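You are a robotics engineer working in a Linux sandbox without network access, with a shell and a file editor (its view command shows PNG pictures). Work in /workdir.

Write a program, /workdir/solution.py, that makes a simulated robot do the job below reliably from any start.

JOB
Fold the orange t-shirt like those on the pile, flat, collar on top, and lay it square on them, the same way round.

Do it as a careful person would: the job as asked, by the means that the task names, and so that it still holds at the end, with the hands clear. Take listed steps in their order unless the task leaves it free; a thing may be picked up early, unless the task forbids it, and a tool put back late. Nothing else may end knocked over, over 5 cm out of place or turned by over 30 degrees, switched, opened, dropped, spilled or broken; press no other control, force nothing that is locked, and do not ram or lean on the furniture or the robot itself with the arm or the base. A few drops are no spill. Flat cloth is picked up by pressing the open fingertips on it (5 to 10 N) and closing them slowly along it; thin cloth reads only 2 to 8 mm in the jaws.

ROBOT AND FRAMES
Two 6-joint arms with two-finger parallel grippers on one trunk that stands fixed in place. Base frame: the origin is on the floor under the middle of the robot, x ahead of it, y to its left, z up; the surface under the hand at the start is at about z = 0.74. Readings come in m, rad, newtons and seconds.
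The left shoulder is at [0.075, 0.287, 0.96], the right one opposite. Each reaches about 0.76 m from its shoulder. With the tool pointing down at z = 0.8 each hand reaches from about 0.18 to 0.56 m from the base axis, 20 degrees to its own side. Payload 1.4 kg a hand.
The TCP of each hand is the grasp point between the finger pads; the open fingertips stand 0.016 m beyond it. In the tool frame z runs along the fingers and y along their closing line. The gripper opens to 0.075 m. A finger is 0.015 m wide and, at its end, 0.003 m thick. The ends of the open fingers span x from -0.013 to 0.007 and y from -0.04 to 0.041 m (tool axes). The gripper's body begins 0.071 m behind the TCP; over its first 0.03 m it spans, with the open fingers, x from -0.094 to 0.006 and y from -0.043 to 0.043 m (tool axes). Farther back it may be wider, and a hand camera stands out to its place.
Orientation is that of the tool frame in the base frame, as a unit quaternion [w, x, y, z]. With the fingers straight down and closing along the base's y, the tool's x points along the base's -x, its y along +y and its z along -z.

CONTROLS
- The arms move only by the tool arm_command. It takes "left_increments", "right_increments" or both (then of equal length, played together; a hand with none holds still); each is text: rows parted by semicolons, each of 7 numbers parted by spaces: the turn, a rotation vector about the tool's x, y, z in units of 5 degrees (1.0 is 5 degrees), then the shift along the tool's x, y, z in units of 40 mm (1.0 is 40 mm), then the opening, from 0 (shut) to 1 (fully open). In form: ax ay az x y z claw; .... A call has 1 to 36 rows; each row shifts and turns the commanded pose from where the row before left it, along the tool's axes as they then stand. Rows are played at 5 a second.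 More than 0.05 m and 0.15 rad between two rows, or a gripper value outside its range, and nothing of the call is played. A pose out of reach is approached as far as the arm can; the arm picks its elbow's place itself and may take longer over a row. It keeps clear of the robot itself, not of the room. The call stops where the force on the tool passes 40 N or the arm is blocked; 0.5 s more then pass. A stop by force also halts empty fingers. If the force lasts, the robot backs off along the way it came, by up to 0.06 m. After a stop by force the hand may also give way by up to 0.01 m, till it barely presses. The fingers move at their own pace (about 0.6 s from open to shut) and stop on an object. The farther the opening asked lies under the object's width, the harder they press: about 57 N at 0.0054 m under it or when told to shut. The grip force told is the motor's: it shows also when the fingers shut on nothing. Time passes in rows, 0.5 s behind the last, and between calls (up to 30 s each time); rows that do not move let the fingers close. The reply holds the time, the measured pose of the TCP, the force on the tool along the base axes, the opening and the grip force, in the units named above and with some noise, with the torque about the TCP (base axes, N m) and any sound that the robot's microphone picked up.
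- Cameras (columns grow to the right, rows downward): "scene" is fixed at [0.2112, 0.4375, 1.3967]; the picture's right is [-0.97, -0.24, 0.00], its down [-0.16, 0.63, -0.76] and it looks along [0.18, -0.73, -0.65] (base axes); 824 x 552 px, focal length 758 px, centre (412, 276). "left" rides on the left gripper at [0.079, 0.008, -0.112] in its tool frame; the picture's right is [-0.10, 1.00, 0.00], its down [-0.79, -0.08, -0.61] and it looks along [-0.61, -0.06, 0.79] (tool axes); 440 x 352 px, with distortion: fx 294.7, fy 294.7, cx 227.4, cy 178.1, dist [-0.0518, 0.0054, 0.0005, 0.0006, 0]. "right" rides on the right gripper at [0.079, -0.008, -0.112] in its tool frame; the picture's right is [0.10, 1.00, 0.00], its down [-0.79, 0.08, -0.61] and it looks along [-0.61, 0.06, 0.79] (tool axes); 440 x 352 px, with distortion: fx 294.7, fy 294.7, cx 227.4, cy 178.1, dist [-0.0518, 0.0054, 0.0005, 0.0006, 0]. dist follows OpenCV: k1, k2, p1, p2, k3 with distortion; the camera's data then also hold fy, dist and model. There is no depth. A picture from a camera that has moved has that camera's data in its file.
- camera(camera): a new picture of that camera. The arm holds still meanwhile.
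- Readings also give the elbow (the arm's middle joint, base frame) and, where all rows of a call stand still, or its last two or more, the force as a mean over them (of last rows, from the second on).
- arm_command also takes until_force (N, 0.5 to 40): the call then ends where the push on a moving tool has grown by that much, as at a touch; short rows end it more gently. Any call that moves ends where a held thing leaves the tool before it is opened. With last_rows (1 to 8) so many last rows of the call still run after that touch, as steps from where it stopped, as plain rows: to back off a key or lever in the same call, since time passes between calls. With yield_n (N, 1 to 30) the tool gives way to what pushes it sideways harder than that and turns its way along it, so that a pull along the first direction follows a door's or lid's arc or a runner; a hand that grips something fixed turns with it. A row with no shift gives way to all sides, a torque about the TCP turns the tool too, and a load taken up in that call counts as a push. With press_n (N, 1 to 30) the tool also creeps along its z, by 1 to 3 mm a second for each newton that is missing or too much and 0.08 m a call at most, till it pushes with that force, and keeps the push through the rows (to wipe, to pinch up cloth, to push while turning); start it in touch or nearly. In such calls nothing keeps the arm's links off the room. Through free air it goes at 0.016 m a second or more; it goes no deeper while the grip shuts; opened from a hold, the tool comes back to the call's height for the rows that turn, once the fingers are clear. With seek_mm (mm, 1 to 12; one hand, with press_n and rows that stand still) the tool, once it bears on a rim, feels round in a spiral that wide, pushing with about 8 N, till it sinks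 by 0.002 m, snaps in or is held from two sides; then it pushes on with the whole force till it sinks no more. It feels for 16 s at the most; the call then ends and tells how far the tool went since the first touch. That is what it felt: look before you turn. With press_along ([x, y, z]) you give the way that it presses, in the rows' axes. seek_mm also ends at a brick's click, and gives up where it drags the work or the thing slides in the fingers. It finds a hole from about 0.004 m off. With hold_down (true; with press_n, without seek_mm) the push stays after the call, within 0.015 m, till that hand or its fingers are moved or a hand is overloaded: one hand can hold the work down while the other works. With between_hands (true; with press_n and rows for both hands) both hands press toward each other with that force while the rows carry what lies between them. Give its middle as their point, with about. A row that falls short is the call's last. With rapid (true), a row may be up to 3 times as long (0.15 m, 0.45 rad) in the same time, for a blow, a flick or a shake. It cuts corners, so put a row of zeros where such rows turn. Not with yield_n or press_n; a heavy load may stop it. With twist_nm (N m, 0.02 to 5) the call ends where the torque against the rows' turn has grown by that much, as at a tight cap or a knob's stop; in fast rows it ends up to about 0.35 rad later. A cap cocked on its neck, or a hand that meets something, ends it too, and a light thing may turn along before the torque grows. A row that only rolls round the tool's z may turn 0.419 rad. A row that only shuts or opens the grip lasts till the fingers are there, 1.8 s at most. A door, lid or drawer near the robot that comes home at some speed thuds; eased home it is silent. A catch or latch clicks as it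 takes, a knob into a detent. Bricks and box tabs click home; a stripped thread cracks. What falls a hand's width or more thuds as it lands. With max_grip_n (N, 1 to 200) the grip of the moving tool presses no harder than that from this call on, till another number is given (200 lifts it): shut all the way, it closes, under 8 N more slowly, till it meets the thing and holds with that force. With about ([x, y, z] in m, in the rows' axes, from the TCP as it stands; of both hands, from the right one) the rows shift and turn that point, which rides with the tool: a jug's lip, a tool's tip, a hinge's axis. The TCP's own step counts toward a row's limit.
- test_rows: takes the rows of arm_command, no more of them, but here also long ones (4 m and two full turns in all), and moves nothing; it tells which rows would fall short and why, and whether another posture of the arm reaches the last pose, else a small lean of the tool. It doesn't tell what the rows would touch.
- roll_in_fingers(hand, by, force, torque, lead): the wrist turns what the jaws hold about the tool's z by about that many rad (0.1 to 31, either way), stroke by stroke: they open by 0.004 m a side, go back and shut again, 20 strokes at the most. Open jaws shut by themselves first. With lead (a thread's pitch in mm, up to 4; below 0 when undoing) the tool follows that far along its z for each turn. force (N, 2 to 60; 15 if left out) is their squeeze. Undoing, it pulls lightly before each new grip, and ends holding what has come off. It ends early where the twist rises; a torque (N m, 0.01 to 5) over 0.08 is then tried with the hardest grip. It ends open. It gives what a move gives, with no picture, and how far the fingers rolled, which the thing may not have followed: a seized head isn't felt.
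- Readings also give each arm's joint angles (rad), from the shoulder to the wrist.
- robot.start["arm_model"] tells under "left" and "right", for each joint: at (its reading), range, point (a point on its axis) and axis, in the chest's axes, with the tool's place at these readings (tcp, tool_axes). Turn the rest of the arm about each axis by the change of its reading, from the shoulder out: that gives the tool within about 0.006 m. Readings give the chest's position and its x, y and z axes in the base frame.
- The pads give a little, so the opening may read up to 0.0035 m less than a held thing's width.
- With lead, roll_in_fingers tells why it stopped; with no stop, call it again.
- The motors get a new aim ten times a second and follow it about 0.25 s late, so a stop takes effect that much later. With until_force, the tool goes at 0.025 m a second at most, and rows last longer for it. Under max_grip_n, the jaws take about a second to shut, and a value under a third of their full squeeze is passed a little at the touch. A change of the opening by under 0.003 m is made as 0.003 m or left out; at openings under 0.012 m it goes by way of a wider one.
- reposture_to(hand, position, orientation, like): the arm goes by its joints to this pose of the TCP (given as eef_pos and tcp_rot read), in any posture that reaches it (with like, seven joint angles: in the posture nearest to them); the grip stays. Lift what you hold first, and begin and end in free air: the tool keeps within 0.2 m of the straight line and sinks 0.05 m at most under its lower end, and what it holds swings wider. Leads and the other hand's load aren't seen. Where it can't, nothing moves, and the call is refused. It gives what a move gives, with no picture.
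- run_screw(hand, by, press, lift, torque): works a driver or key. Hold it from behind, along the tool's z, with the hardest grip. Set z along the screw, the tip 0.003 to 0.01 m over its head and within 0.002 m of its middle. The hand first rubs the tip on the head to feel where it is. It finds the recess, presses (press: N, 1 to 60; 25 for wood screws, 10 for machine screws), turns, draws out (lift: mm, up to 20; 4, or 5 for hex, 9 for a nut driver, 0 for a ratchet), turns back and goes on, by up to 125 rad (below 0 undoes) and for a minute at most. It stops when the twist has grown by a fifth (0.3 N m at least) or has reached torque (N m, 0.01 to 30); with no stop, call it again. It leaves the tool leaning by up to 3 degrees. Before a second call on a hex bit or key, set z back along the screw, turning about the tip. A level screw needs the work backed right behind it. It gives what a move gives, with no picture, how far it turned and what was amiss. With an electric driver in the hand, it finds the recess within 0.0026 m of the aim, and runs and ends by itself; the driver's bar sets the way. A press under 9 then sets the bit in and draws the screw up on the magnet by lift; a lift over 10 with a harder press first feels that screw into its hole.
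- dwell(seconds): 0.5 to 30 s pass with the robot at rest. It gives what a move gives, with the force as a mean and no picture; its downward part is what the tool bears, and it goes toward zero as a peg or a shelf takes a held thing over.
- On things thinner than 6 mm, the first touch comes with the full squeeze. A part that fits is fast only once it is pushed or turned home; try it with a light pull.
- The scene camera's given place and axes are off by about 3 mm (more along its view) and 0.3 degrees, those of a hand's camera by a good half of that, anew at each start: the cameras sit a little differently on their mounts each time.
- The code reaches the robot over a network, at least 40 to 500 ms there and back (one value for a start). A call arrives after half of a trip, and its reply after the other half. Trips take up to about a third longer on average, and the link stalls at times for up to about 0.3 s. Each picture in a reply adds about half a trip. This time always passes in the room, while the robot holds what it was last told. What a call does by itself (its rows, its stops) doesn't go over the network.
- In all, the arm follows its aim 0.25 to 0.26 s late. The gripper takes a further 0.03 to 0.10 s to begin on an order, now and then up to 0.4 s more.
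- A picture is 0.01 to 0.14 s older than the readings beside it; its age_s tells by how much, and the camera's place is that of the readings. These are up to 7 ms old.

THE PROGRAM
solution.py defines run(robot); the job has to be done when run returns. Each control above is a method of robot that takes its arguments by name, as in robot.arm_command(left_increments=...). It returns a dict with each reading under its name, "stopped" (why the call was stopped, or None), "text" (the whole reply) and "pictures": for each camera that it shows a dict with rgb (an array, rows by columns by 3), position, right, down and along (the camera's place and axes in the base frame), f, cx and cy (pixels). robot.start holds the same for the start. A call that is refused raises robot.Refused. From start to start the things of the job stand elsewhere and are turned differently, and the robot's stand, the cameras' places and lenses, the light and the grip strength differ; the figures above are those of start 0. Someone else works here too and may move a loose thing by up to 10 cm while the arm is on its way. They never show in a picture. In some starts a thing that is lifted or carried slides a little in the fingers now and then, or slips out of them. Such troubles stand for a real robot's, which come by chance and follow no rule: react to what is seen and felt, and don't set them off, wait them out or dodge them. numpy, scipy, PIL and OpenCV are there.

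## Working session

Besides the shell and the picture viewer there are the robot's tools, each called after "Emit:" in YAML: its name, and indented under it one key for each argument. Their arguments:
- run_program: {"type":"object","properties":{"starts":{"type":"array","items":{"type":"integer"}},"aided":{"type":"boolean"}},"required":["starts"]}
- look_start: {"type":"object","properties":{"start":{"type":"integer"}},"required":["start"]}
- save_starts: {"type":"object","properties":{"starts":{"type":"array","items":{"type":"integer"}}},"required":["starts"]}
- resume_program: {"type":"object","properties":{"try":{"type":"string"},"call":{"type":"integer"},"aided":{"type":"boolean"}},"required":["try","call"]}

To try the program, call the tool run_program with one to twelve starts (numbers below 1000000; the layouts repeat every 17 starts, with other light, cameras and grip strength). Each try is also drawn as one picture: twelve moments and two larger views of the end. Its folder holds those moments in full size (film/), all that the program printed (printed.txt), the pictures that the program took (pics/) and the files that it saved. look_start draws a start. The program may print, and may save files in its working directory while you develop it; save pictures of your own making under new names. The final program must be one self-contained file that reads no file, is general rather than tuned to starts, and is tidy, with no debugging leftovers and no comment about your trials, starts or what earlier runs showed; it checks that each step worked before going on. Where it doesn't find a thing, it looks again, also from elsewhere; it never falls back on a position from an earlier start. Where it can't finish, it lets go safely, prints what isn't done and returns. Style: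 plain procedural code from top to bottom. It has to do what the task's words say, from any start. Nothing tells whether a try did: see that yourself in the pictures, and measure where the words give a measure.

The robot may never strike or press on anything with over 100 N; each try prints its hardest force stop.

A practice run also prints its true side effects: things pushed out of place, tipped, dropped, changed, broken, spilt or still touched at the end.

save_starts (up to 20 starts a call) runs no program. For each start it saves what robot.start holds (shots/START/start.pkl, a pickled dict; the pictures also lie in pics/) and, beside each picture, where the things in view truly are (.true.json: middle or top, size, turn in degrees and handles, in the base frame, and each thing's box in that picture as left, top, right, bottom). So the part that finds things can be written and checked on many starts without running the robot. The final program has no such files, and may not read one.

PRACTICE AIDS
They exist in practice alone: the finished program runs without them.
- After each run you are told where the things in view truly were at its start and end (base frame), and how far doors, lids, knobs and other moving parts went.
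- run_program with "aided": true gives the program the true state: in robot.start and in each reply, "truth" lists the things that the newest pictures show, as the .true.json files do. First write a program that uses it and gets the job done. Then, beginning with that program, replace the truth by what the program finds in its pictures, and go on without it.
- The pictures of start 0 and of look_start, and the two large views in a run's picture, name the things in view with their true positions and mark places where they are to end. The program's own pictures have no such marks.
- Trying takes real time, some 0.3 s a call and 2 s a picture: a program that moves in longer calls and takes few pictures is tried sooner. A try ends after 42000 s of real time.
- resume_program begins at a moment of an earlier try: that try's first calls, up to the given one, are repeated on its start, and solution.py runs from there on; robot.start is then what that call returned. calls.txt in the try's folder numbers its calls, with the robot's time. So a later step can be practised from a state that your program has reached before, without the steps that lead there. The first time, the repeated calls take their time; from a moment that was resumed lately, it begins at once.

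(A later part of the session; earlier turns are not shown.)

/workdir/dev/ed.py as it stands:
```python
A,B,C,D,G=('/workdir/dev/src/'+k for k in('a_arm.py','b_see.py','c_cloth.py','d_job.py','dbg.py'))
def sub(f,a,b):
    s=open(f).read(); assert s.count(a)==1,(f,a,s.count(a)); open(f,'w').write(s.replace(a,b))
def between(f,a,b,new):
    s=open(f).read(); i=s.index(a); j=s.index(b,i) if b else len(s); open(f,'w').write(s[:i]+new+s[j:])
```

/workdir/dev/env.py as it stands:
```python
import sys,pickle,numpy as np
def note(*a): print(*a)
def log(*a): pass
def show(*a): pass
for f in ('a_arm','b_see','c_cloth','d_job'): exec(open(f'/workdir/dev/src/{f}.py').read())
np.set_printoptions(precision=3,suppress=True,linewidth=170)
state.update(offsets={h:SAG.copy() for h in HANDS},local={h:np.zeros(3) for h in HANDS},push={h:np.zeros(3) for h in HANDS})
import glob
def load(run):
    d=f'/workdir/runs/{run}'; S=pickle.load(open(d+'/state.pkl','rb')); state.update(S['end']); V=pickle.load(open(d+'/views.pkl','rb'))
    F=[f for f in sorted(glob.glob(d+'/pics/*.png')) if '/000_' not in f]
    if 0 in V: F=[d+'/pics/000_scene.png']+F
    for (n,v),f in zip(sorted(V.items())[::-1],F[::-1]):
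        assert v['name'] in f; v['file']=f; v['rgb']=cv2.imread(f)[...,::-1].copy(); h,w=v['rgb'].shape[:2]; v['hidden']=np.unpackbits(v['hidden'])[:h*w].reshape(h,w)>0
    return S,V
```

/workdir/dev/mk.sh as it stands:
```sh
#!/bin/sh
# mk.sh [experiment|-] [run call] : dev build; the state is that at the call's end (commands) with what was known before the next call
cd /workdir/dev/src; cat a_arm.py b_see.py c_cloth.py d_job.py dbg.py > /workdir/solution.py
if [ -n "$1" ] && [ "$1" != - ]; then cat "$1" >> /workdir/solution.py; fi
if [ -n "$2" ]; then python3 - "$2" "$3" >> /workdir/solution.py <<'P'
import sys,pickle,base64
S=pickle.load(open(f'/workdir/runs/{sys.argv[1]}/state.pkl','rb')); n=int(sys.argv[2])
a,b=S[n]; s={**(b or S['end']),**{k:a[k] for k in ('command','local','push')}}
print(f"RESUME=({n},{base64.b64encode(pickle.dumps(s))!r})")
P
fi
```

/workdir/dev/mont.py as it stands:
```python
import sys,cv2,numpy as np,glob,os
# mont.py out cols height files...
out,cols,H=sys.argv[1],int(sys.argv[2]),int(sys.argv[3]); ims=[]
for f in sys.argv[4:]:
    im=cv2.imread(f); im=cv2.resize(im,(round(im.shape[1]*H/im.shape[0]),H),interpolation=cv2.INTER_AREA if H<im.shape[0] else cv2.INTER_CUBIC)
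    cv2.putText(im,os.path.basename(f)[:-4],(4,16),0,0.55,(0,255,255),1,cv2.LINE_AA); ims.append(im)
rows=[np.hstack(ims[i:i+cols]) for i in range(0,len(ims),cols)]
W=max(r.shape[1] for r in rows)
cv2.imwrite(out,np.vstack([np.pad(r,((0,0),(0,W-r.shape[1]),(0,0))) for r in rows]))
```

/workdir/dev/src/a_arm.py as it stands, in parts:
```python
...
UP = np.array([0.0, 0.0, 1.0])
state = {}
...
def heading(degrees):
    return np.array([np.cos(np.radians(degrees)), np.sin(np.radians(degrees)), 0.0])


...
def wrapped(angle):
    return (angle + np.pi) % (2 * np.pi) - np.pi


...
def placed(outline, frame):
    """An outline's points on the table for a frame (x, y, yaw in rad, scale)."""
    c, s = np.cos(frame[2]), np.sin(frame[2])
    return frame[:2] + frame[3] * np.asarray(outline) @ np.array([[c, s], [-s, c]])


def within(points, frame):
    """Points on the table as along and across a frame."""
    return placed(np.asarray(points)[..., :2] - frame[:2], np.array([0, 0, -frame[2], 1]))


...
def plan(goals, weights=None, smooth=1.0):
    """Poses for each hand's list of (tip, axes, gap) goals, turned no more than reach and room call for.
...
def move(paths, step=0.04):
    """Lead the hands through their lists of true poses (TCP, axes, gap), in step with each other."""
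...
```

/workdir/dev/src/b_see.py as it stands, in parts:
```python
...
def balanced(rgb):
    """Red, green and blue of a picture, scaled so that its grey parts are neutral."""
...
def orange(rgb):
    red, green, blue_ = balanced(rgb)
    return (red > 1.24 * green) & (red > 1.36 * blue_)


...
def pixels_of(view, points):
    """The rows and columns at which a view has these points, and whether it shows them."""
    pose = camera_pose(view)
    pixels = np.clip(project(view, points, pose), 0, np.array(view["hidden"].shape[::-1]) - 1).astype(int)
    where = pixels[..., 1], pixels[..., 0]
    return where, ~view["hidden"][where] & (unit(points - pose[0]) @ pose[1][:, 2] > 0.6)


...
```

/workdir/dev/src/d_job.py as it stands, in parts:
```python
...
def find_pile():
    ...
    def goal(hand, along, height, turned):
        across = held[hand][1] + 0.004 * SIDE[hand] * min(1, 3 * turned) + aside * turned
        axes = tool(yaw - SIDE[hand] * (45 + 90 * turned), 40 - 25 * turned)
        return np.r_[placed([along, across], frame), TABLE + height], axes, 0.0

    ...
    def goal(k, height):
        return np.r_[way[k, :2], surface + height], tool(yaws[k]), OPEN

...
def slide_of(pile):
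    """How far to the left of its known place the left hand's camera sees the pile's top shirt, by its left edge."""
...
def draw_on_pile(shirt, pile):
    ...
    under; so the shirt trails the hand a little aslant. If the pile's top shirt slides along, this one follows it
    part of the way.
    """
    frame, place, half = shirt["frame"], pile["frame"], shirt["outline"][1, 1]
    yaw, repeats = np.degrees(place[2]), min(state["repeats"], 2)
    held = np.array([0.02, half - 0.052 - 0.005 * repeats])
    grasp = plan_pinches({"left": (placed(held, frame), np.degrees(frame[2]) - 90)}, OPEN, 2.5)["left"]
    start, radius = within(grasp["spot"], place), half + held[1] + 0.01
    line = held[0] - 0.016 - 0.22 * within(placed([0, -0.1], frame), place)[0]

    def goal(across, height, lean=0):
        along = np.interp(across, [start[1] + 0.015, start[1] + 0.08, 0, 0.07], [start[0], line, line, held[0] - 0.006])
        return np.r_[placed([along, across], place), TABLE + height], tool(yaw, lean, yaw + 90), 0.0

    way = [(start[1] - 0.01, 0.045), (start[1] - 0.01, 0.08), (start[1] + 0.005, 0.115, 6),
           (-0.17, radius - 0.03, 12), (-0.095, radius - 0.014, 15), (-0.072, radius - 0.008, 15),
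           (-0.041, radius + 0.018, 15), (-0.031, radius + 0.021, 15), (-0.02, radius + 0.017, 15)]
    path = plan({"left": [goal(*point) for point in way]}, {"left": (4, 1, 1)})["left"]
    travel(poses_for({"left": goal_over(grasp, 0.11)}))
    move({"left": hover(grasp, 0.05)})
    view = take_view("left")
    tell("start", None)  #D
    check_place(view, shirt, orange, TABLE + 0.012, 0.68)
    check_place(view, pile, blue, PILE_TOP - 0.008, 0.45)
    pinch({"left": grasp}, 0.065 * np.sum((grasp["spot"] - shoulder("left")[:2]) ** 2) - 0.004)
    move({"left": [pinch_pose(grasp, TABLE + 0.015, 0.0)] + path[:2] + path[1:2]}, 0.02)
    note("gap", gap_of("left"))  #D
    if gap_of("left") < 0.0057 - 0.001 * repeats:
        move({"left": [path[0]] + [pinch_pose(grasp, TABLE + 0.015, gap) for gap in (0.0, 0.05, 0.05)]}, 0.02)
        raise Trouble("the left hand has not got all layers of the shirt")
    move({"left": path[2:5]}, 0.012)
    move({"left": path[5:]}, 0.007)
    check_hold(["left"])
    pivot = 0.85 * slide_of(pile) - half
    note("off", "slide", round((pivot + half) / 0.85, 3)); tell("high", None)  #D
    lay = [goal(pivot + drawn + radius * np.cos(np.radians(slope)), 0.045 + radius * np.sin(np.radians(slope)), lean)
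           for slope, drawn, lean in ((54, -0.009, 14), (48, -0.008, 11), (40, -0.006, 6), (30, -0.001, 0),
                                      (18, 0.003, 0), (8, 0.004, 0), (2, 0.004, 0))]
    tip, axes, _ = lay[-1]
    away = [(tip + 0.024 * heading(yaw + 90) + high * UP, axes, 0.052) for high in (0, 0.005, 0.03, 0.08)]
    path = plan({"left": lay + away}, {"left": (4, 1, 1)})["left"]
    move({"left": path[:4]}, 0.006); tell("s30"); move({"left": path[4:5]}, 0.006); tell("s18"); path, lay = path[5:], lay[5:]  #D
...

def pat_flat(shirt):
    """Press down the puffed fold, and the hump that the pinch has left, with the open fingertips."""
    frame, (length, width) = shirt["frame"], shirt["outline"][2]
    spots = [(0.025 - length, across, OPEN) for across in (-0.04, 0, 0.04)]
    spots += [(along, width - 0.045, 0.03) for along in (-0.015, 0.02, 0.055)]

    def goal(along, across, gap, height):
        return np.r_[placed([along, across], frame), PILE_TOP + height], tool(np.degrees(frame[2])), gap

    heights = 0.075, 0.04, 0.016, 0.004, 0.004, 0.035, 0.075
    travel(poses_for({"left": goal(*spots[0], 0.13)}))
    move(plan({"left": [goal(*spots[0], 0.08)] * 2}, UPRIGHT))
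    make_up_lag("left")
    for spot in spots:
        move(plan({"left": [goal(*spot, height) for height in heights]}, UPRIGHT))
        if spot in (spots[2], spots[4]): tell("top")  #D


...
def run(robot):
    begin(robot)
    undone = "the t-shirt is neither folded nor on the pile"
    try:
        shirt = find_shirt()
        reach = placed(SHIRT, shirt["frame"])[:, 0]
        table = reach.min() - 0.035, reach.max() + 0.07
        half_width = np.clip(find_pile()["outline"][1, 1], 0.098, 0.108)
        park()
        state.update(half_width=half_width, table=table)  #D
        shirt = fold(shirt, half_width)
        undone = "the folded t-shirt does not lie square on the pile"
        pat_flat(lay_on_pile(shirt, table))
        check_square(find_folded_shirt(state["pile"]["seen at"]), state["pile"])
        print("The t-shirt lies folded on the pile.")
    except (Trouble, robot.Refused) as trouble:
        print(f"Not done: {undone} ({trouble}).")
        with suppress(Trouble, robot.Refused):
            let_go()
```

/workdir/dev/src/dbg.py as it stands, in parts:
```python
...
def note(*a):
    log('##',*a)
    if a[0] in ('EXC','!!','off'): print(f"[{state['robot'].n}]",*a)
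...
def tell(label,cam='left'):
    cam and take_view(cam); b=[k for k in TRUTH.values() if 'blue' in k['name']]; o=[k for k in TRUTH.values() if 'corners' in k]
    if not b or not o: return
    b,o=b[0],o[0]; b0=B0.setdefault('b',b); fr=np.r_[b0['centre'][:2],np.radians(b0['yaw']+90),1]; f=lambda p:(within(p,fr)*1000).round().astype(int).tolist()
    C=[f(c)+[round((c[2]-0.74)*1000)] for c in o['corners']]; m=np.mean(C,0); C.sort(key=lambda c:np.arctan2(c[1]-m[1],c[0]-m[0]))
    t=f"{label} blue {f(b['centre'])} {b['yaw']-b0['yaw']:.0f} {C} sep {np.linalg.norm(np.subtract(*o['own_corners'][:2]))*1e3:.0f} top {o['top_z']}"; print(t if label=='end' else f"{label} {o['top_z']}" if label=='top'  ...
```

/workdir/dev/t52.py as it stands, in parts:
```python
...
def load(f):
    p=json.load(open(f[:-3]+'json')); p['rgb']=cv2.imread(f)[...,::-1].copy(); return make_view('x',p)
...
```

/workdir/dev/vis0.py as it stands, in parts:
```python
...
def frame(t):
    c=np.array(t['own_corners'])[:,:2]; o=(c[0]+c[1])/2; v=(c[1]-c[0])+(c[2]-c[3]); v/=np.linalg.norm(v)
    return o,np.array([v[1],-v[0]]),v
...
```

```bash
cd /workdir/dev; cp -r src old/src_089; cat > /tmp/e.py <<'E'
from ed import *
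sub(D,'''line = held[0] - 0.016 - 0.22 * within(placed([0, -0.1], frame), place)[0]''','''line = held[0] - 0.018 - 0.025 * wrapped(frame[2] - place[2])''')
sub(D,'''(-0.17, radius - 0.03, 12), (-0.095, radius - 0.014, 15), (-0.072, radius - 0.008, 15),
           (-0.041, radius + 0.018, 15), (-0.031, radius + 0.021, 15), (-0.02, radius + 0.017, 15)]''','''(-0.17, radius - 0.036, 12), (-0.095, radius - 0.023, 15), (-0.072, radius - 0.017, 15),
           (-0.041, radius + 0.01, 15), (-0.031, radius + 0.015, 15), (-0.02, radius + 0.014, 15)]''')
between(D,'    pivot = 0.85','def pat_flat','''    for stage in (((54, -0.009, 14), (48, -0.008, 11), (40, -0.006, 6), (30, -0.001, 0)),
                  ((18, 0.003, 0), (8, 0.004, 0), (2, 0.004, 0))):
        pivot = 0.85 * slide_of(pile) - half
        note("off" if len(stage) == 3 else "first", "slide", round((pivot + half) / 0.85, 3)); tell("high" if len(stage) == 4 else "s30", None)  #D
        lay = [goal(pivot + drawn + radius * np.cos(np.radians(slope)), 0.045 + radius * np.sin(np.radians(slope)), lean)
               for slope, drawn, lean in stage]
        move(plan({"left": lay}, firm), 0.006)
    tip, axes, _ = lay[-1]
    move(plan({"left": [(tip + 0.024 * heading(yaw + 90) + high * UP, axes, 0.052) for high in (0, 0.005, 0.03, 0.08)]},
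              firm), 0.03)


''')
sub(D,'''    path = plan({"left": [goal(*point) for point in way]}, {"left": (4, 1, 1)})["left"]
''','''    firm = {"left": (4, 1, 1)}
    path = plan({"left": [goal(*point) for point in way]}, firm)["left"]
''')
sub(D,'''half_width = np.clip(find_pile()["outline"][1, 1], 0.098, 0.108)''','''half_width = np.clip(find_pile()["outline"][1, 1] - 0.003, 0.096, 0.104)''')
E
PYTHONPATH=. python3 /tmp/e.py; python3 - <<'E'
import pickle,glob,numpy as np
print(np.array([pickle.load(open(f,'rb'))['end']['half_width'] for f in sorted(glob.glob('/workdir/runs/089*/state.pkl'))]).round(4))
E
./mk.sh; python3 fake.py 2>&1 | tail -18 | tr '\n' ' '
```

```text
[0.1022 0.1018 0.1022 0.1005 0.1013 0.1005 0.1007 0.1011 0.102  0.1009
 0.1016 0.1015]
0 folded t=229 {} 1 folded t=225 {} 2 folded t=224 {} 3 folded t=226 {'r1': (0.004, 42)} 4 folded t=244 {'r1': (0.005, 20), 'wall': (0.004, 109)} 5 folded t=232 {} 6 folded t=225 {} 7 folded t=221 {} 8 folded t=223 {} 9 folded t=236 {} 10 folded t=244 {'r1': (0.004, 42)} 11 folded t=226 {} 12 folded t=223 {} 13 folded t=226 {'r1': (0.004, 42)} 14 folded t=225 {} 15 folded t=231 {'r1': (0.004, 20)} 16 folded t=225 {} 
```

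Emit:
run_program:
  starts: [138,139,140,141,142,143,144,145,146,147,148,149]
  aided: true

```text
start 138: the program ran to its end; ended at 272 s after 126 calls; force stops 0; side effects: none; picture: runs/090_start138/film.png
truly, at the start (base frame, m): orange t-shirt middle [0.436, -0.041, 0.742], its own corners (two of the hem, then the upper outer ends) [[0.176, -0.223, 0.742], [0.177, 0.142, 0.743], [0.563, 0.233, 0.743], [0.562, -0.316, 0.743]], the middle of its top edge [0.66, -0.042, 0.742], 100% lying open; folded blue t-shirt middle [0.388, 0.411, 0.771], turned -61.0 degrees; folded grey t-shirt middle [0.388, 0.412, 0.75], turned -63.0 degrees
truly, at the end (base frame, m): orange t-shirt middle [0.374, 0.406, 0.795], its own corners (two of the hem, then the upper outer ends) [[0.462, 0.489, 0.789], [0.46, 0.466, 0.791], [0.393, 0.473, 0.798], [0.385, 0.377, 0.792]], the middle of its top edge [0.47, 0.458, 0.791], 25% lying open; folded blue t-shirt middle [0.388, 0.411, 0.771], turned -61.0 degrees; folded grey t-shirt middle [0.388, 0.412, 0.75], turned -63.0 degrees
start blue [0, 0] 0 sep 22 ; high blue [0, 0] 0 sep 39 ; [110] off slide 0.003
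s30 blue [0, 0] 0 sep 38 ; top 0.824; top 0.823; top 0.817; [126] off pile [-0.009 -0.001  3.794] [0.227 0.198]
end blue [0, 0] 0 [[-115, -96, 60], [86, -99, 50], [93, 96, 54], [-116, 80, 56]] sep 23 top 0.816
The t-shirt lies folded on the pile.

start 139: the program ran to its end; ended at 318 s after 128 calls; force stops 0; side effects: none; picture: runs/090_start139/film.png
truly, at the start (base frame, m): orange t-shirt middle [0.514, -0.114, 0.742], its own corners (two of the hem, then the upper outer ends) [[0.252, -0.293, 0.742], [0.257, 0.071, 0.742], [0.644, 0.158, 0.743], [0.637, -0.39, 0.743]], the middle of its top edge [0.738, -0.117, 0.742], 100% lying open; folded blue t-shirt middle [0.501, 0.345, 0.771], turned -96.0 degrees; folded grey t-shirt middle [0.502, 0.341, 0.75], turned -97.0 degrees
truly, at the end (base frame, m): orange t-shirt middle [0.49, 0.35, 0.793], its own corners (two of the hem, then the upper outer ends) [[0.593, 0.359, 0.791], [0.598, 0.322, 0.79], [0.536, 0.353, 0.786], [0.465, 0.348, 0.786]], the middle of its top edge [0.604, 0.34, 0.785], 27% lying open; folded blue t-shirt middle [0.502, 0.347, 0.771], turned -95.0 degrees; folded grey t-shirt middle [0.502, 0.341, 0.75], turned -97.0 degrees
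start blue [0, 0] 0 sep 13 ; high blue [1, 2] 1 sep 38 ; [112] off slide 0.003
s30 blue [1, 2] 1 sep 36 ; top 0.831; top 0.826; top 0.816; [128] off pile [-0.012  0.001 -2.246] [0.222 0.21 ]
end blue [1, 2] 1 [[-125, -86, 44], [88, -118, 41], [98, 92, 62], [-117, 104, 56]] sep 37 top 0.815
The t-shirt lies folded on the pile.

start 140: the program ran to its end; ended at 236 s after 105 calls; force stops 0; side effects: none; picture: runs/090_start140/film.png
truly, at the start (base frame, m): orange t-shirt middle [0.507, 0.004, 0.742], its own corners (two of the hem, then the upper outer ends) [[0.252, -0.184, 0.742], [0.243, 0.181, 0.743], [0.628, 0.281, 0.743], [0.64, -0.267, 0.743]], the middle of its top edge [0.731, 0.009, 0.742], 100% lying open; folded blue t-shirt middle [0.45, 0.527, 0.771], turned -87.0 degrees; folded grey t-shirt middle [0.453, 0.531, 0.75], turned -88.0 degrees
truly, at the end (base frame, m): orange t-shirt middle [0.474, 0.245, 0.754], its own corners (two of the hem, then the upper outer ends) [[0.556, 0.28, 0.751], [0.551, 0.267, 0.751], [0.517, 0.305, 0.753], [0.542, 0.215, 0.751]], the middle of its top edge [0.572, 0.278, 0.747], 25% lying open; folded blue t-shirt middle [0.45, 0.527, 0.771], turned -87.0 degrees; folded grey t-shirt middle [0.453, 0.531, 0.75], turned -88.0 degrees
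Not done: the folded t-shirt does not lie square on the pile (the shirt is not found neatly folded).

start 141: the program ran to its end; ended at 249 s after 116 calls; force stops 0; side effects: none; picture: runs/090_start141/film.png
truly, at the start (base frame, m): orange t-shirt middle [0.437, -0.114, 0.742], its own corners (two of the hem, then the upper outer ends) [[0.185, -0.307, 0.742], [0.17, 0.058, 0.742], [0.552, 0.166, 0.743], [0.575, -0.383, 0.743]], the middle of its top edge [0.661, -0.105, 0.742], 100% lying open; folded blue t-shirt middle [0.362, 0.375, 0.771], turned -90.0 degrees; folded grey t-shirt middle [0.362, 0.376, 0.75], turned -92.0 degrees
truly, at the end (base frame, m): orange t-shirt middle [0.366, 0.371, 0.794], its own corners (two of the hem, then the upper outer ends) [[0.47, 0.399, 0.791], [0.471, 0.359, 0.791], [0.428, 0.387, 0.789], [0.354, 0.362, 0.799]], the middle of its top edge [0.475, 0.383, 0.789], 27% lying open; folded blue t-shirt middle [0.361, 0.384, 0.771], turned -89.0 degrees
start blue [0, 0] 0 sep 19 ; high blue [-1, 9] 1 sep 38 ; [100] off slide 0.008
s30 blue [-1, 9] 1 sep 36 ; top 0.825; top 0.823; top 0.817; [116] off pile [ 0.005 -0.002 -3.511] [0.223 0.217]
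end blue [-1, 9] 1 [[-112, -91, 54], [98, -119, 39], [116, 91, 63], [-93, 95, 47]] sep 40 top 0.818
The t-shirt lies folded on the pile.

start 142: the program ran to its end; ended at 277 s after 124 calls; force stops 0; side effects: none; picture: runs/090_start142/film.png
truly, at the start (base frame, m): orange t-shirt middle [0.501, -0.103, 0.742], its own corners (two of the hem, then the upper outer ends) [[0.242, -0.287, 0.742], [0.24, 0.078, 0.743], [0.626, 0.172, 0.743], [0.629, -0.377, 0.743]], the middle of its top edge [0.725, -0.102, 0.742], 100% lying open; folded blue t-shirt middle [0.526, 0.375, 0.771], turned -115.0 degrees; folded grey t-shirt middle [0.527, 0.379, 0.75], turned -116.0 degrees
truly, at the end (base frame, m): orange t-shirt middle [0.52, 0.383, 0.794], its own corners (two of the hem, then the upper outer ends) [[0.628, 0.355, 0.785], [0.613, 0.331, 0.788], [0.575, 0.41, 0.8], [0.477, 0.373, 0.795]], the middle of its top edge [0.625, 0.344, 0.783], 25% lying open; folded blue t-shirt middle [0.526, 0.375, 0.771], turned -115.0 degrees; folded grey t-shirt middle [0.527, 0.379, 0.75], turned -116.0 degrees
start blue [0, 0] 0 sep 17 ; high blue [0, 0] 0 sep 36 ; [108] off slide 0.0
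s30 blue [0, 0] 0 sep 36 ; top 0.828; top 0.826; top 0.82; [124] off pile [-0.008  0.006 -2.427] [0.222 0.192]
end blue [0, 0] 0 [[-116, -86, 52], [109, -80, 66], [96, 94, 56], [-109, 87, 45]] sep 28 top 0.814
The t-shirt lies folded on the pile.

start 143: the program ran to its end; ended at 277 s after 114 calls; force stops 0; side effects: none; picture: runs/090_start143/film.png
truly, at the start (base frame, m): orange t-shirt middle [0.456, -0.008, 0.742], its own corners (two of the hem, then the upper outer ends) [[0.211, -0.21, 0.742], [0.183, 0.154, 0.742], [0.562, 0.275, 0.743], [0.603, -0.272, 0.743]], the middle of its top edge [0.679, 0.008, 0.742], 100% lying open; folded blue t-shirt middle [0.434, 0.428, 0.771], turned -89.0 degrees; folded grey t-shirt middle [0.435, 0.429, 0.75], turned -90.0 degrees
truly, at the end (base frame, m): orange t-shirt middle [0.421, 0.437, 0.793], its own corners (two of the hem, then the upper outer ends) [[0.538, 0.467, 0.788], [0.537, 0.424, 0.789], [0.457, 0.493, 0.802], [0.418, 0.411, 0.79]], the middle of its top edge [0.522, 0.451, 0.787], 24% lying open; folded blue t-shirt middle [0.432, 0.437, 0.771], turned -88.0 degrees; folded grey t-shirt middle [0.435, 0.429, 0.75], turned -90.0 degrees
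start blue [0, 0] 0 sep 16 ; high blue [-2, 9] 1 sep 54 ; [98] off slide 0.008
s30 blue [-2, 9] 1 sep 51 ; top 0.826; top 0.824; top 0.822; [114] off pile [-0.009  0.01   1.703] [0.224 0.201]
end blue [-2, 9] 1 [[-121, -87, 55], [99, -93, 47], [86, 112, 73], [-119, 101, 49]] sep 43 top 0.816
The t-shirt lies folded on the pile.

start 144: the program ran to its end; ended at 241 s after 118 calls; force stops 0; side effects: none; picture: runs/090_start144/film.png
truly, at the start (base frame, m): orange t-shirt middle [0.452, -0.016, 0.742], its own corners (two of the hem, then the upper outer ends) [[0.175, -0.171, 0.742], [0.212, 0.192, 0.742], [0.606, 0.244, 0.742], [0.55, -0.302, 0.742]], the middle of its top edge [0.675, -0.039, 0.742], 100% lying open; folded blue t-shirt middle [0.303, 0.45, 0.771], turned -76.0 degrees; folded grey t-shirt middle [0.306, 0.457, 0.75], turned -77.0 degrees
truly, at the end (base frame, m): orange t-shirt middle [0.29, 0.504, 0.793], its own corners (two of the hem, then the upper outer ends) [[0.384, 0.56, 0.789], [0.392, 0.53, 0.792], [0.338, 0.555, 0.796], [0.306, 0.477, 0.79]], the middle of its top edge [0.401, 0.541, 0.791], 26% lying open; folded blue t-shirt middle [0.278, 0.498, 0.771], turned -67.0 degrees; folded grey t-shirt middle [0.306, 0.458, 0.75], turned -77.0 degrees
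start blue [0, 0] 0 sep 27 ; high blue [-7, 27] 4 sep 36 ; [101] off slide 0.06
s30 blue [-13, 53] 9 sep 38 ; top 0.823; top 0.818; top 0.815; [117] off pile [ 0.002  0.057 -2.628] [0.228 0.211]
end blue [-13, 53] 9 [[-113, -38, 55], [107, -50, 48], [102, 163, 49], [-88, 148, 45]] sep 31 top 0.815
Not done: the folded t-shirt does not lie square on the pile (it is off by up to 6.0 cm and 3 degrees).

start 145: the program ran to its end; ended at 270 s after 115 calls; force stops 0; side effects: none; picture: runs/090_start145/film.png
truly, at the start (base frame, m): orange t-shirt middle [0.447, -0.016, 0.742], its own corners (two of the hem, then the upper outer ends) [[0.176, -0.181, 0.742], [0.2, 0.183, 0.742], [0.591, 0.25, 0.743], [0.556, -0.298, 0.743]], the middle of its top edge [0.67, -0.03, 0.742], 100% lying open; folded blue t-shirt middle [0.502, 0.432, 0.771], turned -68.0 degrees; folded grey t-shirt middle [0.504, 0.435, 0.75], turned -70.0 degrees
truly, at the end (base frame, m): orange t-shirt middle [0.487, 0.423, 0.794], its own corners (two of the hem, then the upper outer ends) [[0.581, 0.495, 0.784], [0.578, 0.48, 0.794], [0.511, 0.486, 0.796], [0.505, 0.383, 0.79]], the middle of its top edge [0.585, 0.475, 0.794], 25% lying open; folded blue t-shirt middle [0.502, 0.432, 0.771], turned -68.0 degrees; folded grey t-shirt middle [0.504, 0.435, 0.75], turned -70.0 degrees
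start blue [0, 0] 0 sep 17 ; high blue [0, 0] 0 sep 11 ; [99] off slide 0.0
s30 blue [0, 0] 0 sep 15 ; top 0.825; top 0.819; top 0.816; [115] off pile [-0.014 -0.003  4.459] [0.229 0.201]
end blue [0, 0] 0 [[-117, -104, 50], [93, -97, 51], [77, 99, 64], [-123, 75, 54]] sep 18 top 0.814
The t-shirt lies folded on the pile.

start 146: the program ran to its end; ended at 287 s after 150 calls; force stops 0; side effects: none; picture: runs/090_start146/film.png
truly, at the start (base frame, m): orange t-shirt middle [0.523, -0.108, 0.742], its own corners (two of the hem, then the upper outer ends) [[0.249, -0.268, 0.742], [0.279, 0.095, 0.742], [0.672, 0.155, 0.743], [0.627, -0.392, 0.742]], the middle of its top edge [0.746, -0.126, 0.742], 100% lying open
truly, at the end (base frame, m): orange t-shirt middle [0.526, 0.391, 0.794], its own corners (two of the hem, then the upper outer ends) [[0.63, 0.355, 0.793], [0.629, 0.362, 0.789], [0.575, 0.416, 0.802], [0.504, 0.388, 0.789]], the middle of its top edge [0.635, 0.357, 0.796], 26% lying open; folded blue t-shirt middle [0.535, 0.383, 0.771], turned -107.0 degrees; folded grey t-shirt middle [0.535, 0.38, 0.75], turned -109.0 degrees
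Trying again: the right hand has no hold of the shirt.
start blue [0, 0] 0 sep 35 ; high blue [-1, 2] 1 sep 16 ; [134] off slide 0.004
s30 blue [-1, 2] 1 sep 14 ; top 0.823; top 0.819; top 0.817; [150] off pile [-0.009  0.005  3.196] [0.223 0.207]
end blue [-1, 2] 1 [[-112, -92, 43], [97, -96, 51], [90, 105, 57], [-112, 99, 61]] sep 8 top 0.816
The t-shirt lies folded on the pile.

start 147: the program ran to its end; ended at 238 s after 115 calls; force stops 0; side effects: none; picture: runs/090_start147/film.png
truly, at the start (base frame, m): orange t-shirt middle [0.481, -0.057, 0.742], its own corners (two of the hem, then the upper outer ends) [[0.204, -0.212, 0.742], [0.241, 0.151, 0.742], [0.635, 0.203, 0.743], [0.579, -0.343, 0.743]], the middle of its top edge [0.704, -0.08, 0.742], 100% lying open; folded blue t-shirt middle [0.399, 0.404, 0.771], turned -69.0 degrees
truly, at the end (base frame, m): orange t-shirt middle [0.388, 0.4, 0.793], its own corners (two of the hem, then the upper outer ends) [[0.474, 0.465, 0.792], [0.502, 0.433, 0.791], [0.416, 0.409, 0.789], [0.395, 0.386, 0.796]], the middle of its top edge [0.48, 0.448, 0.789], 28% lying open; folded blue t-shirt middle [0.397, 0.407, 0.771], turned -68.0 degrees
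start blue [0, 0] 0 sep 10 ; high blue [0, 0] 0 sep 49 ; [99] off slide 0.005
s30 blue [-1, 4] 1 sep 46 ; top 0.824; top 0.821; top 0.818; [115] off pile [-0.009  0.001  4.566] [0.229 0.207]
end blue [-1, 4] 1 [[-114, -98, 54], [107, -92, 39], [94, 95, 52], [-122, 94, 51]] sep 43 top 0.815
The t-shirt lies folded on the pile.

start 148: the program ran to its end; ended at 238 s after 114 calls; force stops 0; side effects: none; picture: runs/090_start148/film.png
truly, at the start (base frame, m): orange t-shirt middle [0.462, -0.022, 0.742], its own corners (two of the hem, then the upper outer ends) [[0.199, -0.201, 0.742], [0.205, 0.164, 0.743], [0.593, 0.25, 0.743], [0.584, -0.299, 0.743]], the middle of its top edge [0.686, -0.026, 0.742], 100% lying open; folded blue t-shirt middle [0.442, 0.472, 0.771], turned -91.0 degrees; folded grey t-shirt middle [0.442, 0.472, 0.75], turned -93.0 degrees
truly, at the end (base frame, m): orange t-shirt middle [0.427, 0.471, 0.794], its own corners (two of the hem, then the upper outer ends) [[0.551, 0.5, 0.792], [0.543, 0.454, 0.793], [0.482, 0.507, 0.802], [0.414, 0.445, 0.802]], the middle of its top edge [0.533, 0.463, 0.793], 25% lying open; folded blue t-shirt middle [0.442, 0.472, 0.771], turned -91.0 degrees; folded grey t-shirt middle [0.442, 0.472, 0.75], turned -93.0 degrees
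start blue [0, 0] 0 sep 16 ; high blue [0, 0] 0 sep 43 ; [98] off slide 0.0
s30 blue [0, 0] 0 sep 44 ; top 0.822; top 0.818; top 0.818; [114] off pile [-0.013 -0.005 -4.627] [0.224 0.198]
end blue [0, 0] 0 [[-121, -89, 54], [80, -117, 50], [97, 97, 51], [-118, 89, 55]] sep 47 top 0.816
The t-shirt lies folded on the pile.

start 149: the program ran to its end; ended at 269 s after 127 calls; force stops 0; side effects: none; picture: runs/090_start149/film.png
truly, at the start (base frame, m): orange t-shirt middle [0.542, -0.135, 0.742], its own corners (two of the hem, then the upper outer ends) [[0.253, -0.266, 0.742], [0.321, 0.093, 0.743], [0.717, 0.111, 0.742], [0.616, -0.428, 0.743]], the middle of its top edge [0.762, -0.176, 0.742], 100% lying open; folded blue t-shirt middle [0.427, 0.36, 0.771], turned -117.0 degrees; folded grey t-shirt middle [0.427, 0.365, 0.75], turned -118.0 degrees
truly, at the end (base frame, m): orange t-shirt middle [0.422, 0.375, 0.794], its own corners (two of the hem, then the upper outer ends) [[0.53, 0.331, 0.795], [0.521, 0.315, 0.794], [0.472, 0.391, 0.795], [0.405, 0.353, 0.79]], the middle of its top edge [0.514, 0.313, 0.797], 25% lying open; folded blue t-shirt middle [0.427, 0.36, 0.771], turned -117.0 degrees; folded grey t-shirt middle [0.427, 0.365, 0.75], turned -118.0 degrees
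start blue [0, 0] 0 sep 20 ; high blue [0, 0] 0 sep 33 ; [111] off slide 0.005
s30 blue [0, 0] 0 sep 30 ; top 0.831; top 0.831; top 0.83; [127] off pile [-0.006  0.009 -2.178] [0.227 0.191]
end blue [0, 0] 0 [[-125, -70, 47], [108, -82, 43], [96, 89, 79], [-110, 106, 47]] sep 18 top 0.821
The t-shirt lies folded on the pile.
```

```bash
cd /workdir/dev; python3 fin2.py /tmp/f.png 340 '090*'; python3 t49.py '090*' | cut -c1-60; tail -32 ../runs/090_start140/log.txt | cut -c1-200; ls ../runs/090_start140/pics/*.png | tail -7
```

```text
090_start138 [239. 208. 239. 208.   0. 189. 201. 208.] [ -9.
090_start139 [243. 229. 239. 221.  -6. 203. 214. 223.] [-11.
090_start140 [244. 211. 225. 191.  12. 179. 188. 193.] [ -6.
090_start141 [241. 233. 240. 232.  -2. 203. 222. 228.] [ -9.
090_start142 [239. 199. 240. 197.  -2. 182. 192. 197.] [-12.
090_start143 [245. 213. 245. 213.   0. 196. 206. 213.] [-11.
090_start144 [251. 228. 244. 220.  -7. 198. 218. 219.] [-10.
090_start145 [251. 214. 249. 211.   4. 194. 206. 212.] [ -9.
090_start146 [236. 209. 236. 209.   0. 201. 207. 206.] [-12.
090_start147 [234. 231. 231. 232.   4. 198. 221. 225.] [-10.
090_start148 [229. 211. 229. 208.  -2. 191. 199. 208.] [-12.
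090_start149 [238. 195. 238. 195.   0. 181. 192. 193.] [ -7.
mean [241. 215. 238. 211.   0. 193. 206. 210.] sd [ 6. 12.  
## stage [ -0.132  -0.245 177.994]
[90] travel<slide<slide_folded t=197.5 w=962 n=24 l tip=[0.34  0.005 0.849] err=[-2.  3.  1.] F=[-1. -0.  0.] gap=0.075 gf=0
[91] slide<slide_folded<attempt t=198.8 w=963 n=3 l tip=[0.34  0.004 0.801] err=[-2.  3.  2.] F=[-0.  0.  1.] gap=0.075 gf=0
[92] slide<slide_folded<attempt t=200.3 w=982 n=4 l tip=[0.339 0.002 0.747] err=[-5.  3.  9.] F=[ 3.  2. 18.] gap=0.0749 gf=0
[93] slide<slide_folded<attempt t=208.1 w=1201 n=35 l tip=[0.472 0.248 0.745] err=[ 7. -3.  8.] F=[-2. -3. 15.] gap=0.0748 gf=0
[94] slide<slide_folded<attempt t=209.7 w=1230 n=4 l tip=[0.47  0.249 0.844] err=[ 5. -2. -1.] F=[ 1.  0. -1.] gap=0.075 gf=0
[95] travel<look_at<find_folded t=211.6 w=1232 n=6 l tip=[0.424 0.272 1.087] err=[ 0. -3. -1.] F=[-0.  0. -0.] gap=0.075 gf=0
[96] look_at<find_folded<find_folded_shirt camera {'camera': 'left'} w=1232
## fit folded [0.469 0.245] 13.6 [-0.011 -0.01   0.002] 0.83
## fit folded [0.468 0.245] 102.7 [-0.031  0.011  0.001] 0.8
## fit folded [0.47  0.245] 193.8 [-0.011 -0.01  -0.002] 0.83
## fit folded [0.468 0.246] 282.4 [-0.03   0.011 -0.001] 0.81
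## folded [0.469 0.245 0.237 1.   ] 0.83 [0.054 0.    0.    0.   ]
[97] travel<look_at<find_folded t=219.0 w=1237 n=30 l tip=[0.394 0.099 1.089] err=[-3.  3. -2.] F=[-1. -1.  1.] gap=0.075 gf=0
[98] look_at<find_folded<find_folded_shirt camera {'camera': 'left'} w=1237
[99] travel<look_at<find_folded t=226.2 w=1241 n=30 l tip=[0.404 0.271 1.085] err=[ 1. -0. -2.] F=[ 1. -1.  1.] gap=0.075 gf=0
[100] look_at<find_folded<find_folded_shirt camera {'camera': 'left'} w=1242
## fit folded [0.47  0.243] -75.1 [-0.029  0.012  0.   ] 0.77
## fit folded [0.471 0.246] 14.6 [-0.01  -0.01   0.001] 0.84
## fit folded [0.47  0.243] 105.0 [-0.029  0.012 -0.001] 0.77
## fit folded [0.471 0.245] 194.7 [-0.01  -0.01  -0.001] 0.84
## folded [0.471 0.246 0.255 1.   ] 0.84 [0.    0.071 0.    0.   ]
[101] travel<look_at<find_folded t=228.5 w=1243 n=5 l tip=[0.43  0.459 1.089] err=[ 0. -1. -2.] F=[-3.  1. -1.] gap=0.075 gf=0
[102] look_at<find_folded<find_folded_shirt camera {'camera': 'left'} w=1244
[103] travel<look_at<find_folded t=230.7 w=1245 n=5 l tip=[0.417 0.263 1.089] err=[4. 1. 0.] F=[ 2. -2.  1.] gap=0.075 gf=0
[104] look_at<find_folded<find_folded_shirt camera {'camera': 'left'} w=1245
## fit folded [0.47  0.242] -74.5 [-0.031  0.012  0.   ] 0.75
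## fit folded [0.47  0.244] 15.3 [-0.011 -0.01   0.001] 0.83
## fit folded [0.47  0.242] 105.5 [-0.031  0.011 -0.001] 0.76
## fit folded [0.47  0.244] 195.4 [-0.011 -0.01  -0.001] 0.82
## folded [0.47  0.244 0.267 1.   ] 0.83 [0.    0.036 0.    0.   ]
[105] travel<park<let_go t=236.0 w=1249 n=20 l tip=[0.306 0.456 0.933] err=[-3.  4. -0.] F=[2. 2. 0.] gap=0.075 gf=0
../runs/090_start140/pics/112_scene.png
../runs/090_start140/pics/114_left.png
../runs/090_start140/pics/123_left.png
../runs/090_start140/pics/125_left.png
../runs/090_start140/pics/128_left.png
../runs/090_start140/pics/130_left.png
../runs/090_start140/pics/132_left.png
```

View /tmp/f.png

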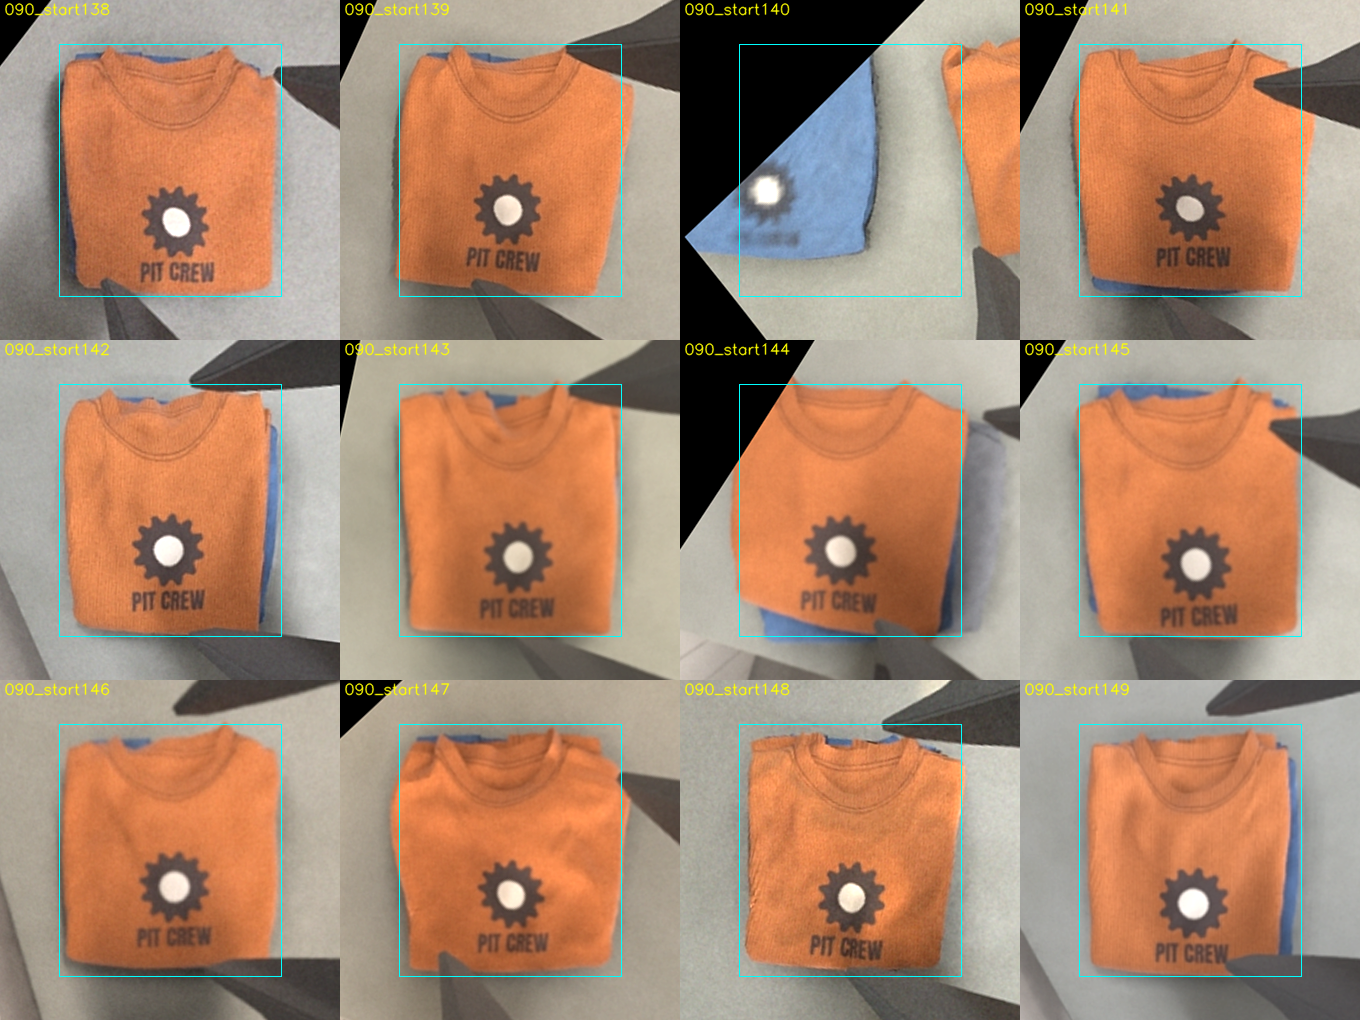

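```bash
cd /workdir/dev; grep 'TELL\|slide 0\|## gap' ../runs/090_start144/log.txt | cut -c1-140 | head -8; python3 t52.py '090*' | tail -14 | cut -c1-130; cd ../runs; python3 ../dev/mont.py /tmp/m.png 3 300 090_start140/pics/{123,128,132}_left.png $(ls 090_start144/pics/*left.png | tail -7 | head -3)
```

```text
TELL start blue [0, 0] 0 [[-82, -386, 17], [120, -367, 11], [101, -161, 10], [-119, -201, 5]] sep 27 top 0.781
## gap 0.0072
## first slide 0.033
TELL high blue [-7, 27] 4 [[-123, -105, 35], [87, -110, 31], [78, 14, 173], [-74, 54, 127]] sep 36 top 0.952
## off slide 0.06
TELL s30 blue [-13, 53] 9 [[-117, -57, 59], [94, -78, 37], [95, 101, 113], [-63, 125, 61]] sep 38 top 0.903
TELL top blue [-13, 53] 9 [[-112, -42, 51], [107, -50, 49], [96, 162, 60], [-88, 146, 50]] sep 32 top 0.823
TELL top blue [-13, 53] 9 [[-113, -38, 54], [107, -50, 49], [96, 163, 56], [-88, 147, 45]] sep 31 top 0.818
090_start138 L [ 90 103 107] R [-101 -102 -101] fold [-122 -120] top [110 113] ext [ 108 -102 -124  117] mid -1 -5 [230. 205.]
090_start139 L [106 108 105] R [ -98 -109 -117] fold [-123 -117] top [110 113] ext [ 109 -117 -123  116] mid -1 -4 [225. 201.]
/workdir/runs/090_start140 none
090_start141 L [ 98 109 113] R [-104 -113 -121] fold [-108 -102] top [123 122] ext [ 113 -121 -109  133] mid -3 9 [228. 206.]
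090_start142 L [ 95 102 105] R [-89 -91 -93] fold [-112 -115] top [119 116] ext [ 105  -93 -118  122] mid 5 2 [227. 203.]
090_start143 L [104 115 120] R [-93 -94 -93] fold [-123 -126] top [105 109] ext [ 121  -95 -128  119] mid 10 -9 [232. 206.]Traceback (most recent call last):
  File "/workdir/dev/t52.py", line 27, in <module>
    e=np.r_[[s.max() for s in st],[s.min() for s in st],[a.min() for a in al],[a.max() for a in al],Q[:,1].max(),Q[:,1].min(),Q[:,0].min(),Q[:,0].max()].round().astype(int); A.append(e)
                                                         ~~~~~^^
    return umr_minimum(a, axis, None, out, keepdims, initial, where)
ValueError: zero-size array to reduction operation minimum which has no identity
```

View /tmp/m.png

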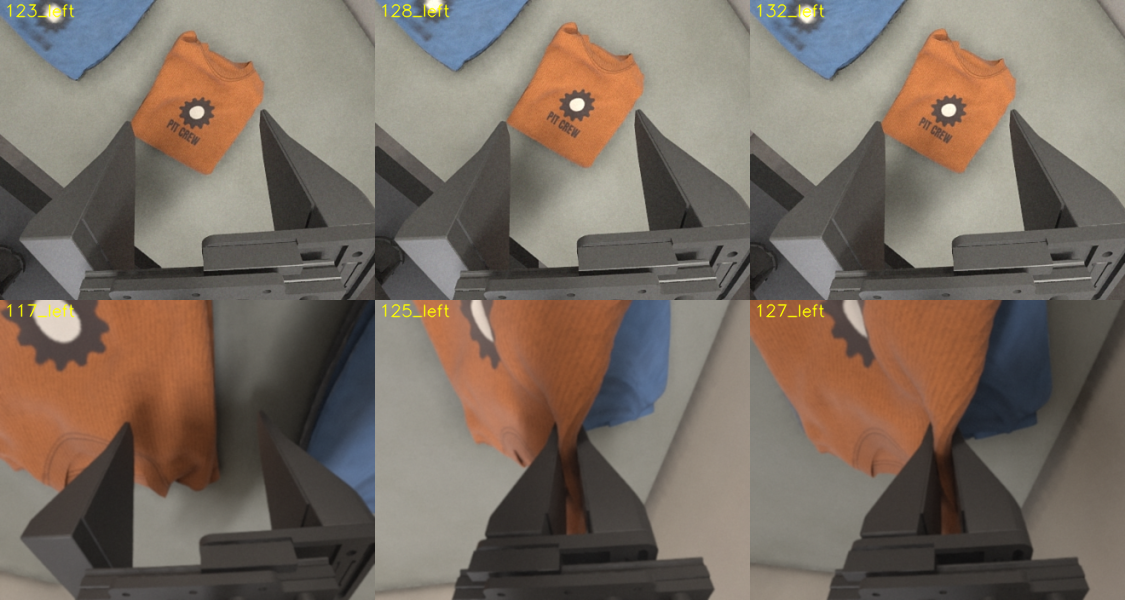

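```bash
cd /workdir/dev; cat > t61.py <<'E'
from env import *
import re
def feat(view,frame,height):
    spots = placed(np.mgrid[-0.07:-0.035:0.005, -0.015:0.016:0.005].reshape(2, -1).T, frame)
    where, shown = pixels_of(view, np.c_[spots, np.full(len(spots), height)]); return where,shown
S,V=load('090_start140'); v=V[96]; B=balanced(v['rgb']); w,sh=feat(v,np.array([.469,.245,.237,1]),0.76)
r,g,b=(k[w] for k in B); print(sh.mean()); print((r/g).reshape(7,-1).round(2)); print((r/b).reshape(7,-1).round(2)[3]); print(r.reshape(7,-1).round()[3])
m=orange(v['rgb']); print(np.median(B[0][m]/B[1][m]),np.median(B[0][m]/B[2][m]),np.median(B[0][m]))
im=np.hstack([v['rgb'],np.dstack([m*255]*3).astype('u1')]); im[w]=(0,255,0); cv2.imwrite('/tmp/m.png',im[...,::-1])
E
python3 t61.py; grep -h '## folded' ../runs/07[0-6]_*/log.txt ../runs/089*/log.txt ../runs/090*/log.txt | sed -E 's/.*\] (0\.[0-9]+) \[(.*)\]/\2/' | python3 -c "
import sys,numpy as np
A=np.sort(np.array([l.split() for l in sys.stdin if '#' not in l],float),1); print(len(A),np.percentile(A[:,-1],[0,1,2,5,10,50]),np.percentile(A[:,-2],[50,90,99,100]))"
```

```text
1.0
[[1.57 1.63 1.62 1.61 1.61 1.65 1.63 1.51]
 [1.46 1.52 1.52 1.51 1.56 1.58 1.4  1.4 ]
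 [1.36 1.43 1.42 1.56 1.58 1.4  1.35 1.35]
 [1.44 1.45 1.55 1.53 1.44 1.45 1.43 1.47]
 [1.45 1.58 1.53 1.6  1.56 1.54 1.57 1.56]
 [1.57 1.54 1.61 1.5  1.5  1.51 1.49 1.52]
 [1.59 1.52 1.36 1.19 1.37 1.25 1.32 1.53]]
[1.73 1.8  2.08 2.06 1.75 1.75 1.68 1.77]
[115. 116. 130. 142. 115. 124. 102. 116.]
1.5951849489795917 2.399099729310502 185.44217687074828
285 [0.      0.06828 0.36452 0.571   0.661   0.893  ] [0.    0.    0.    0.018]
```

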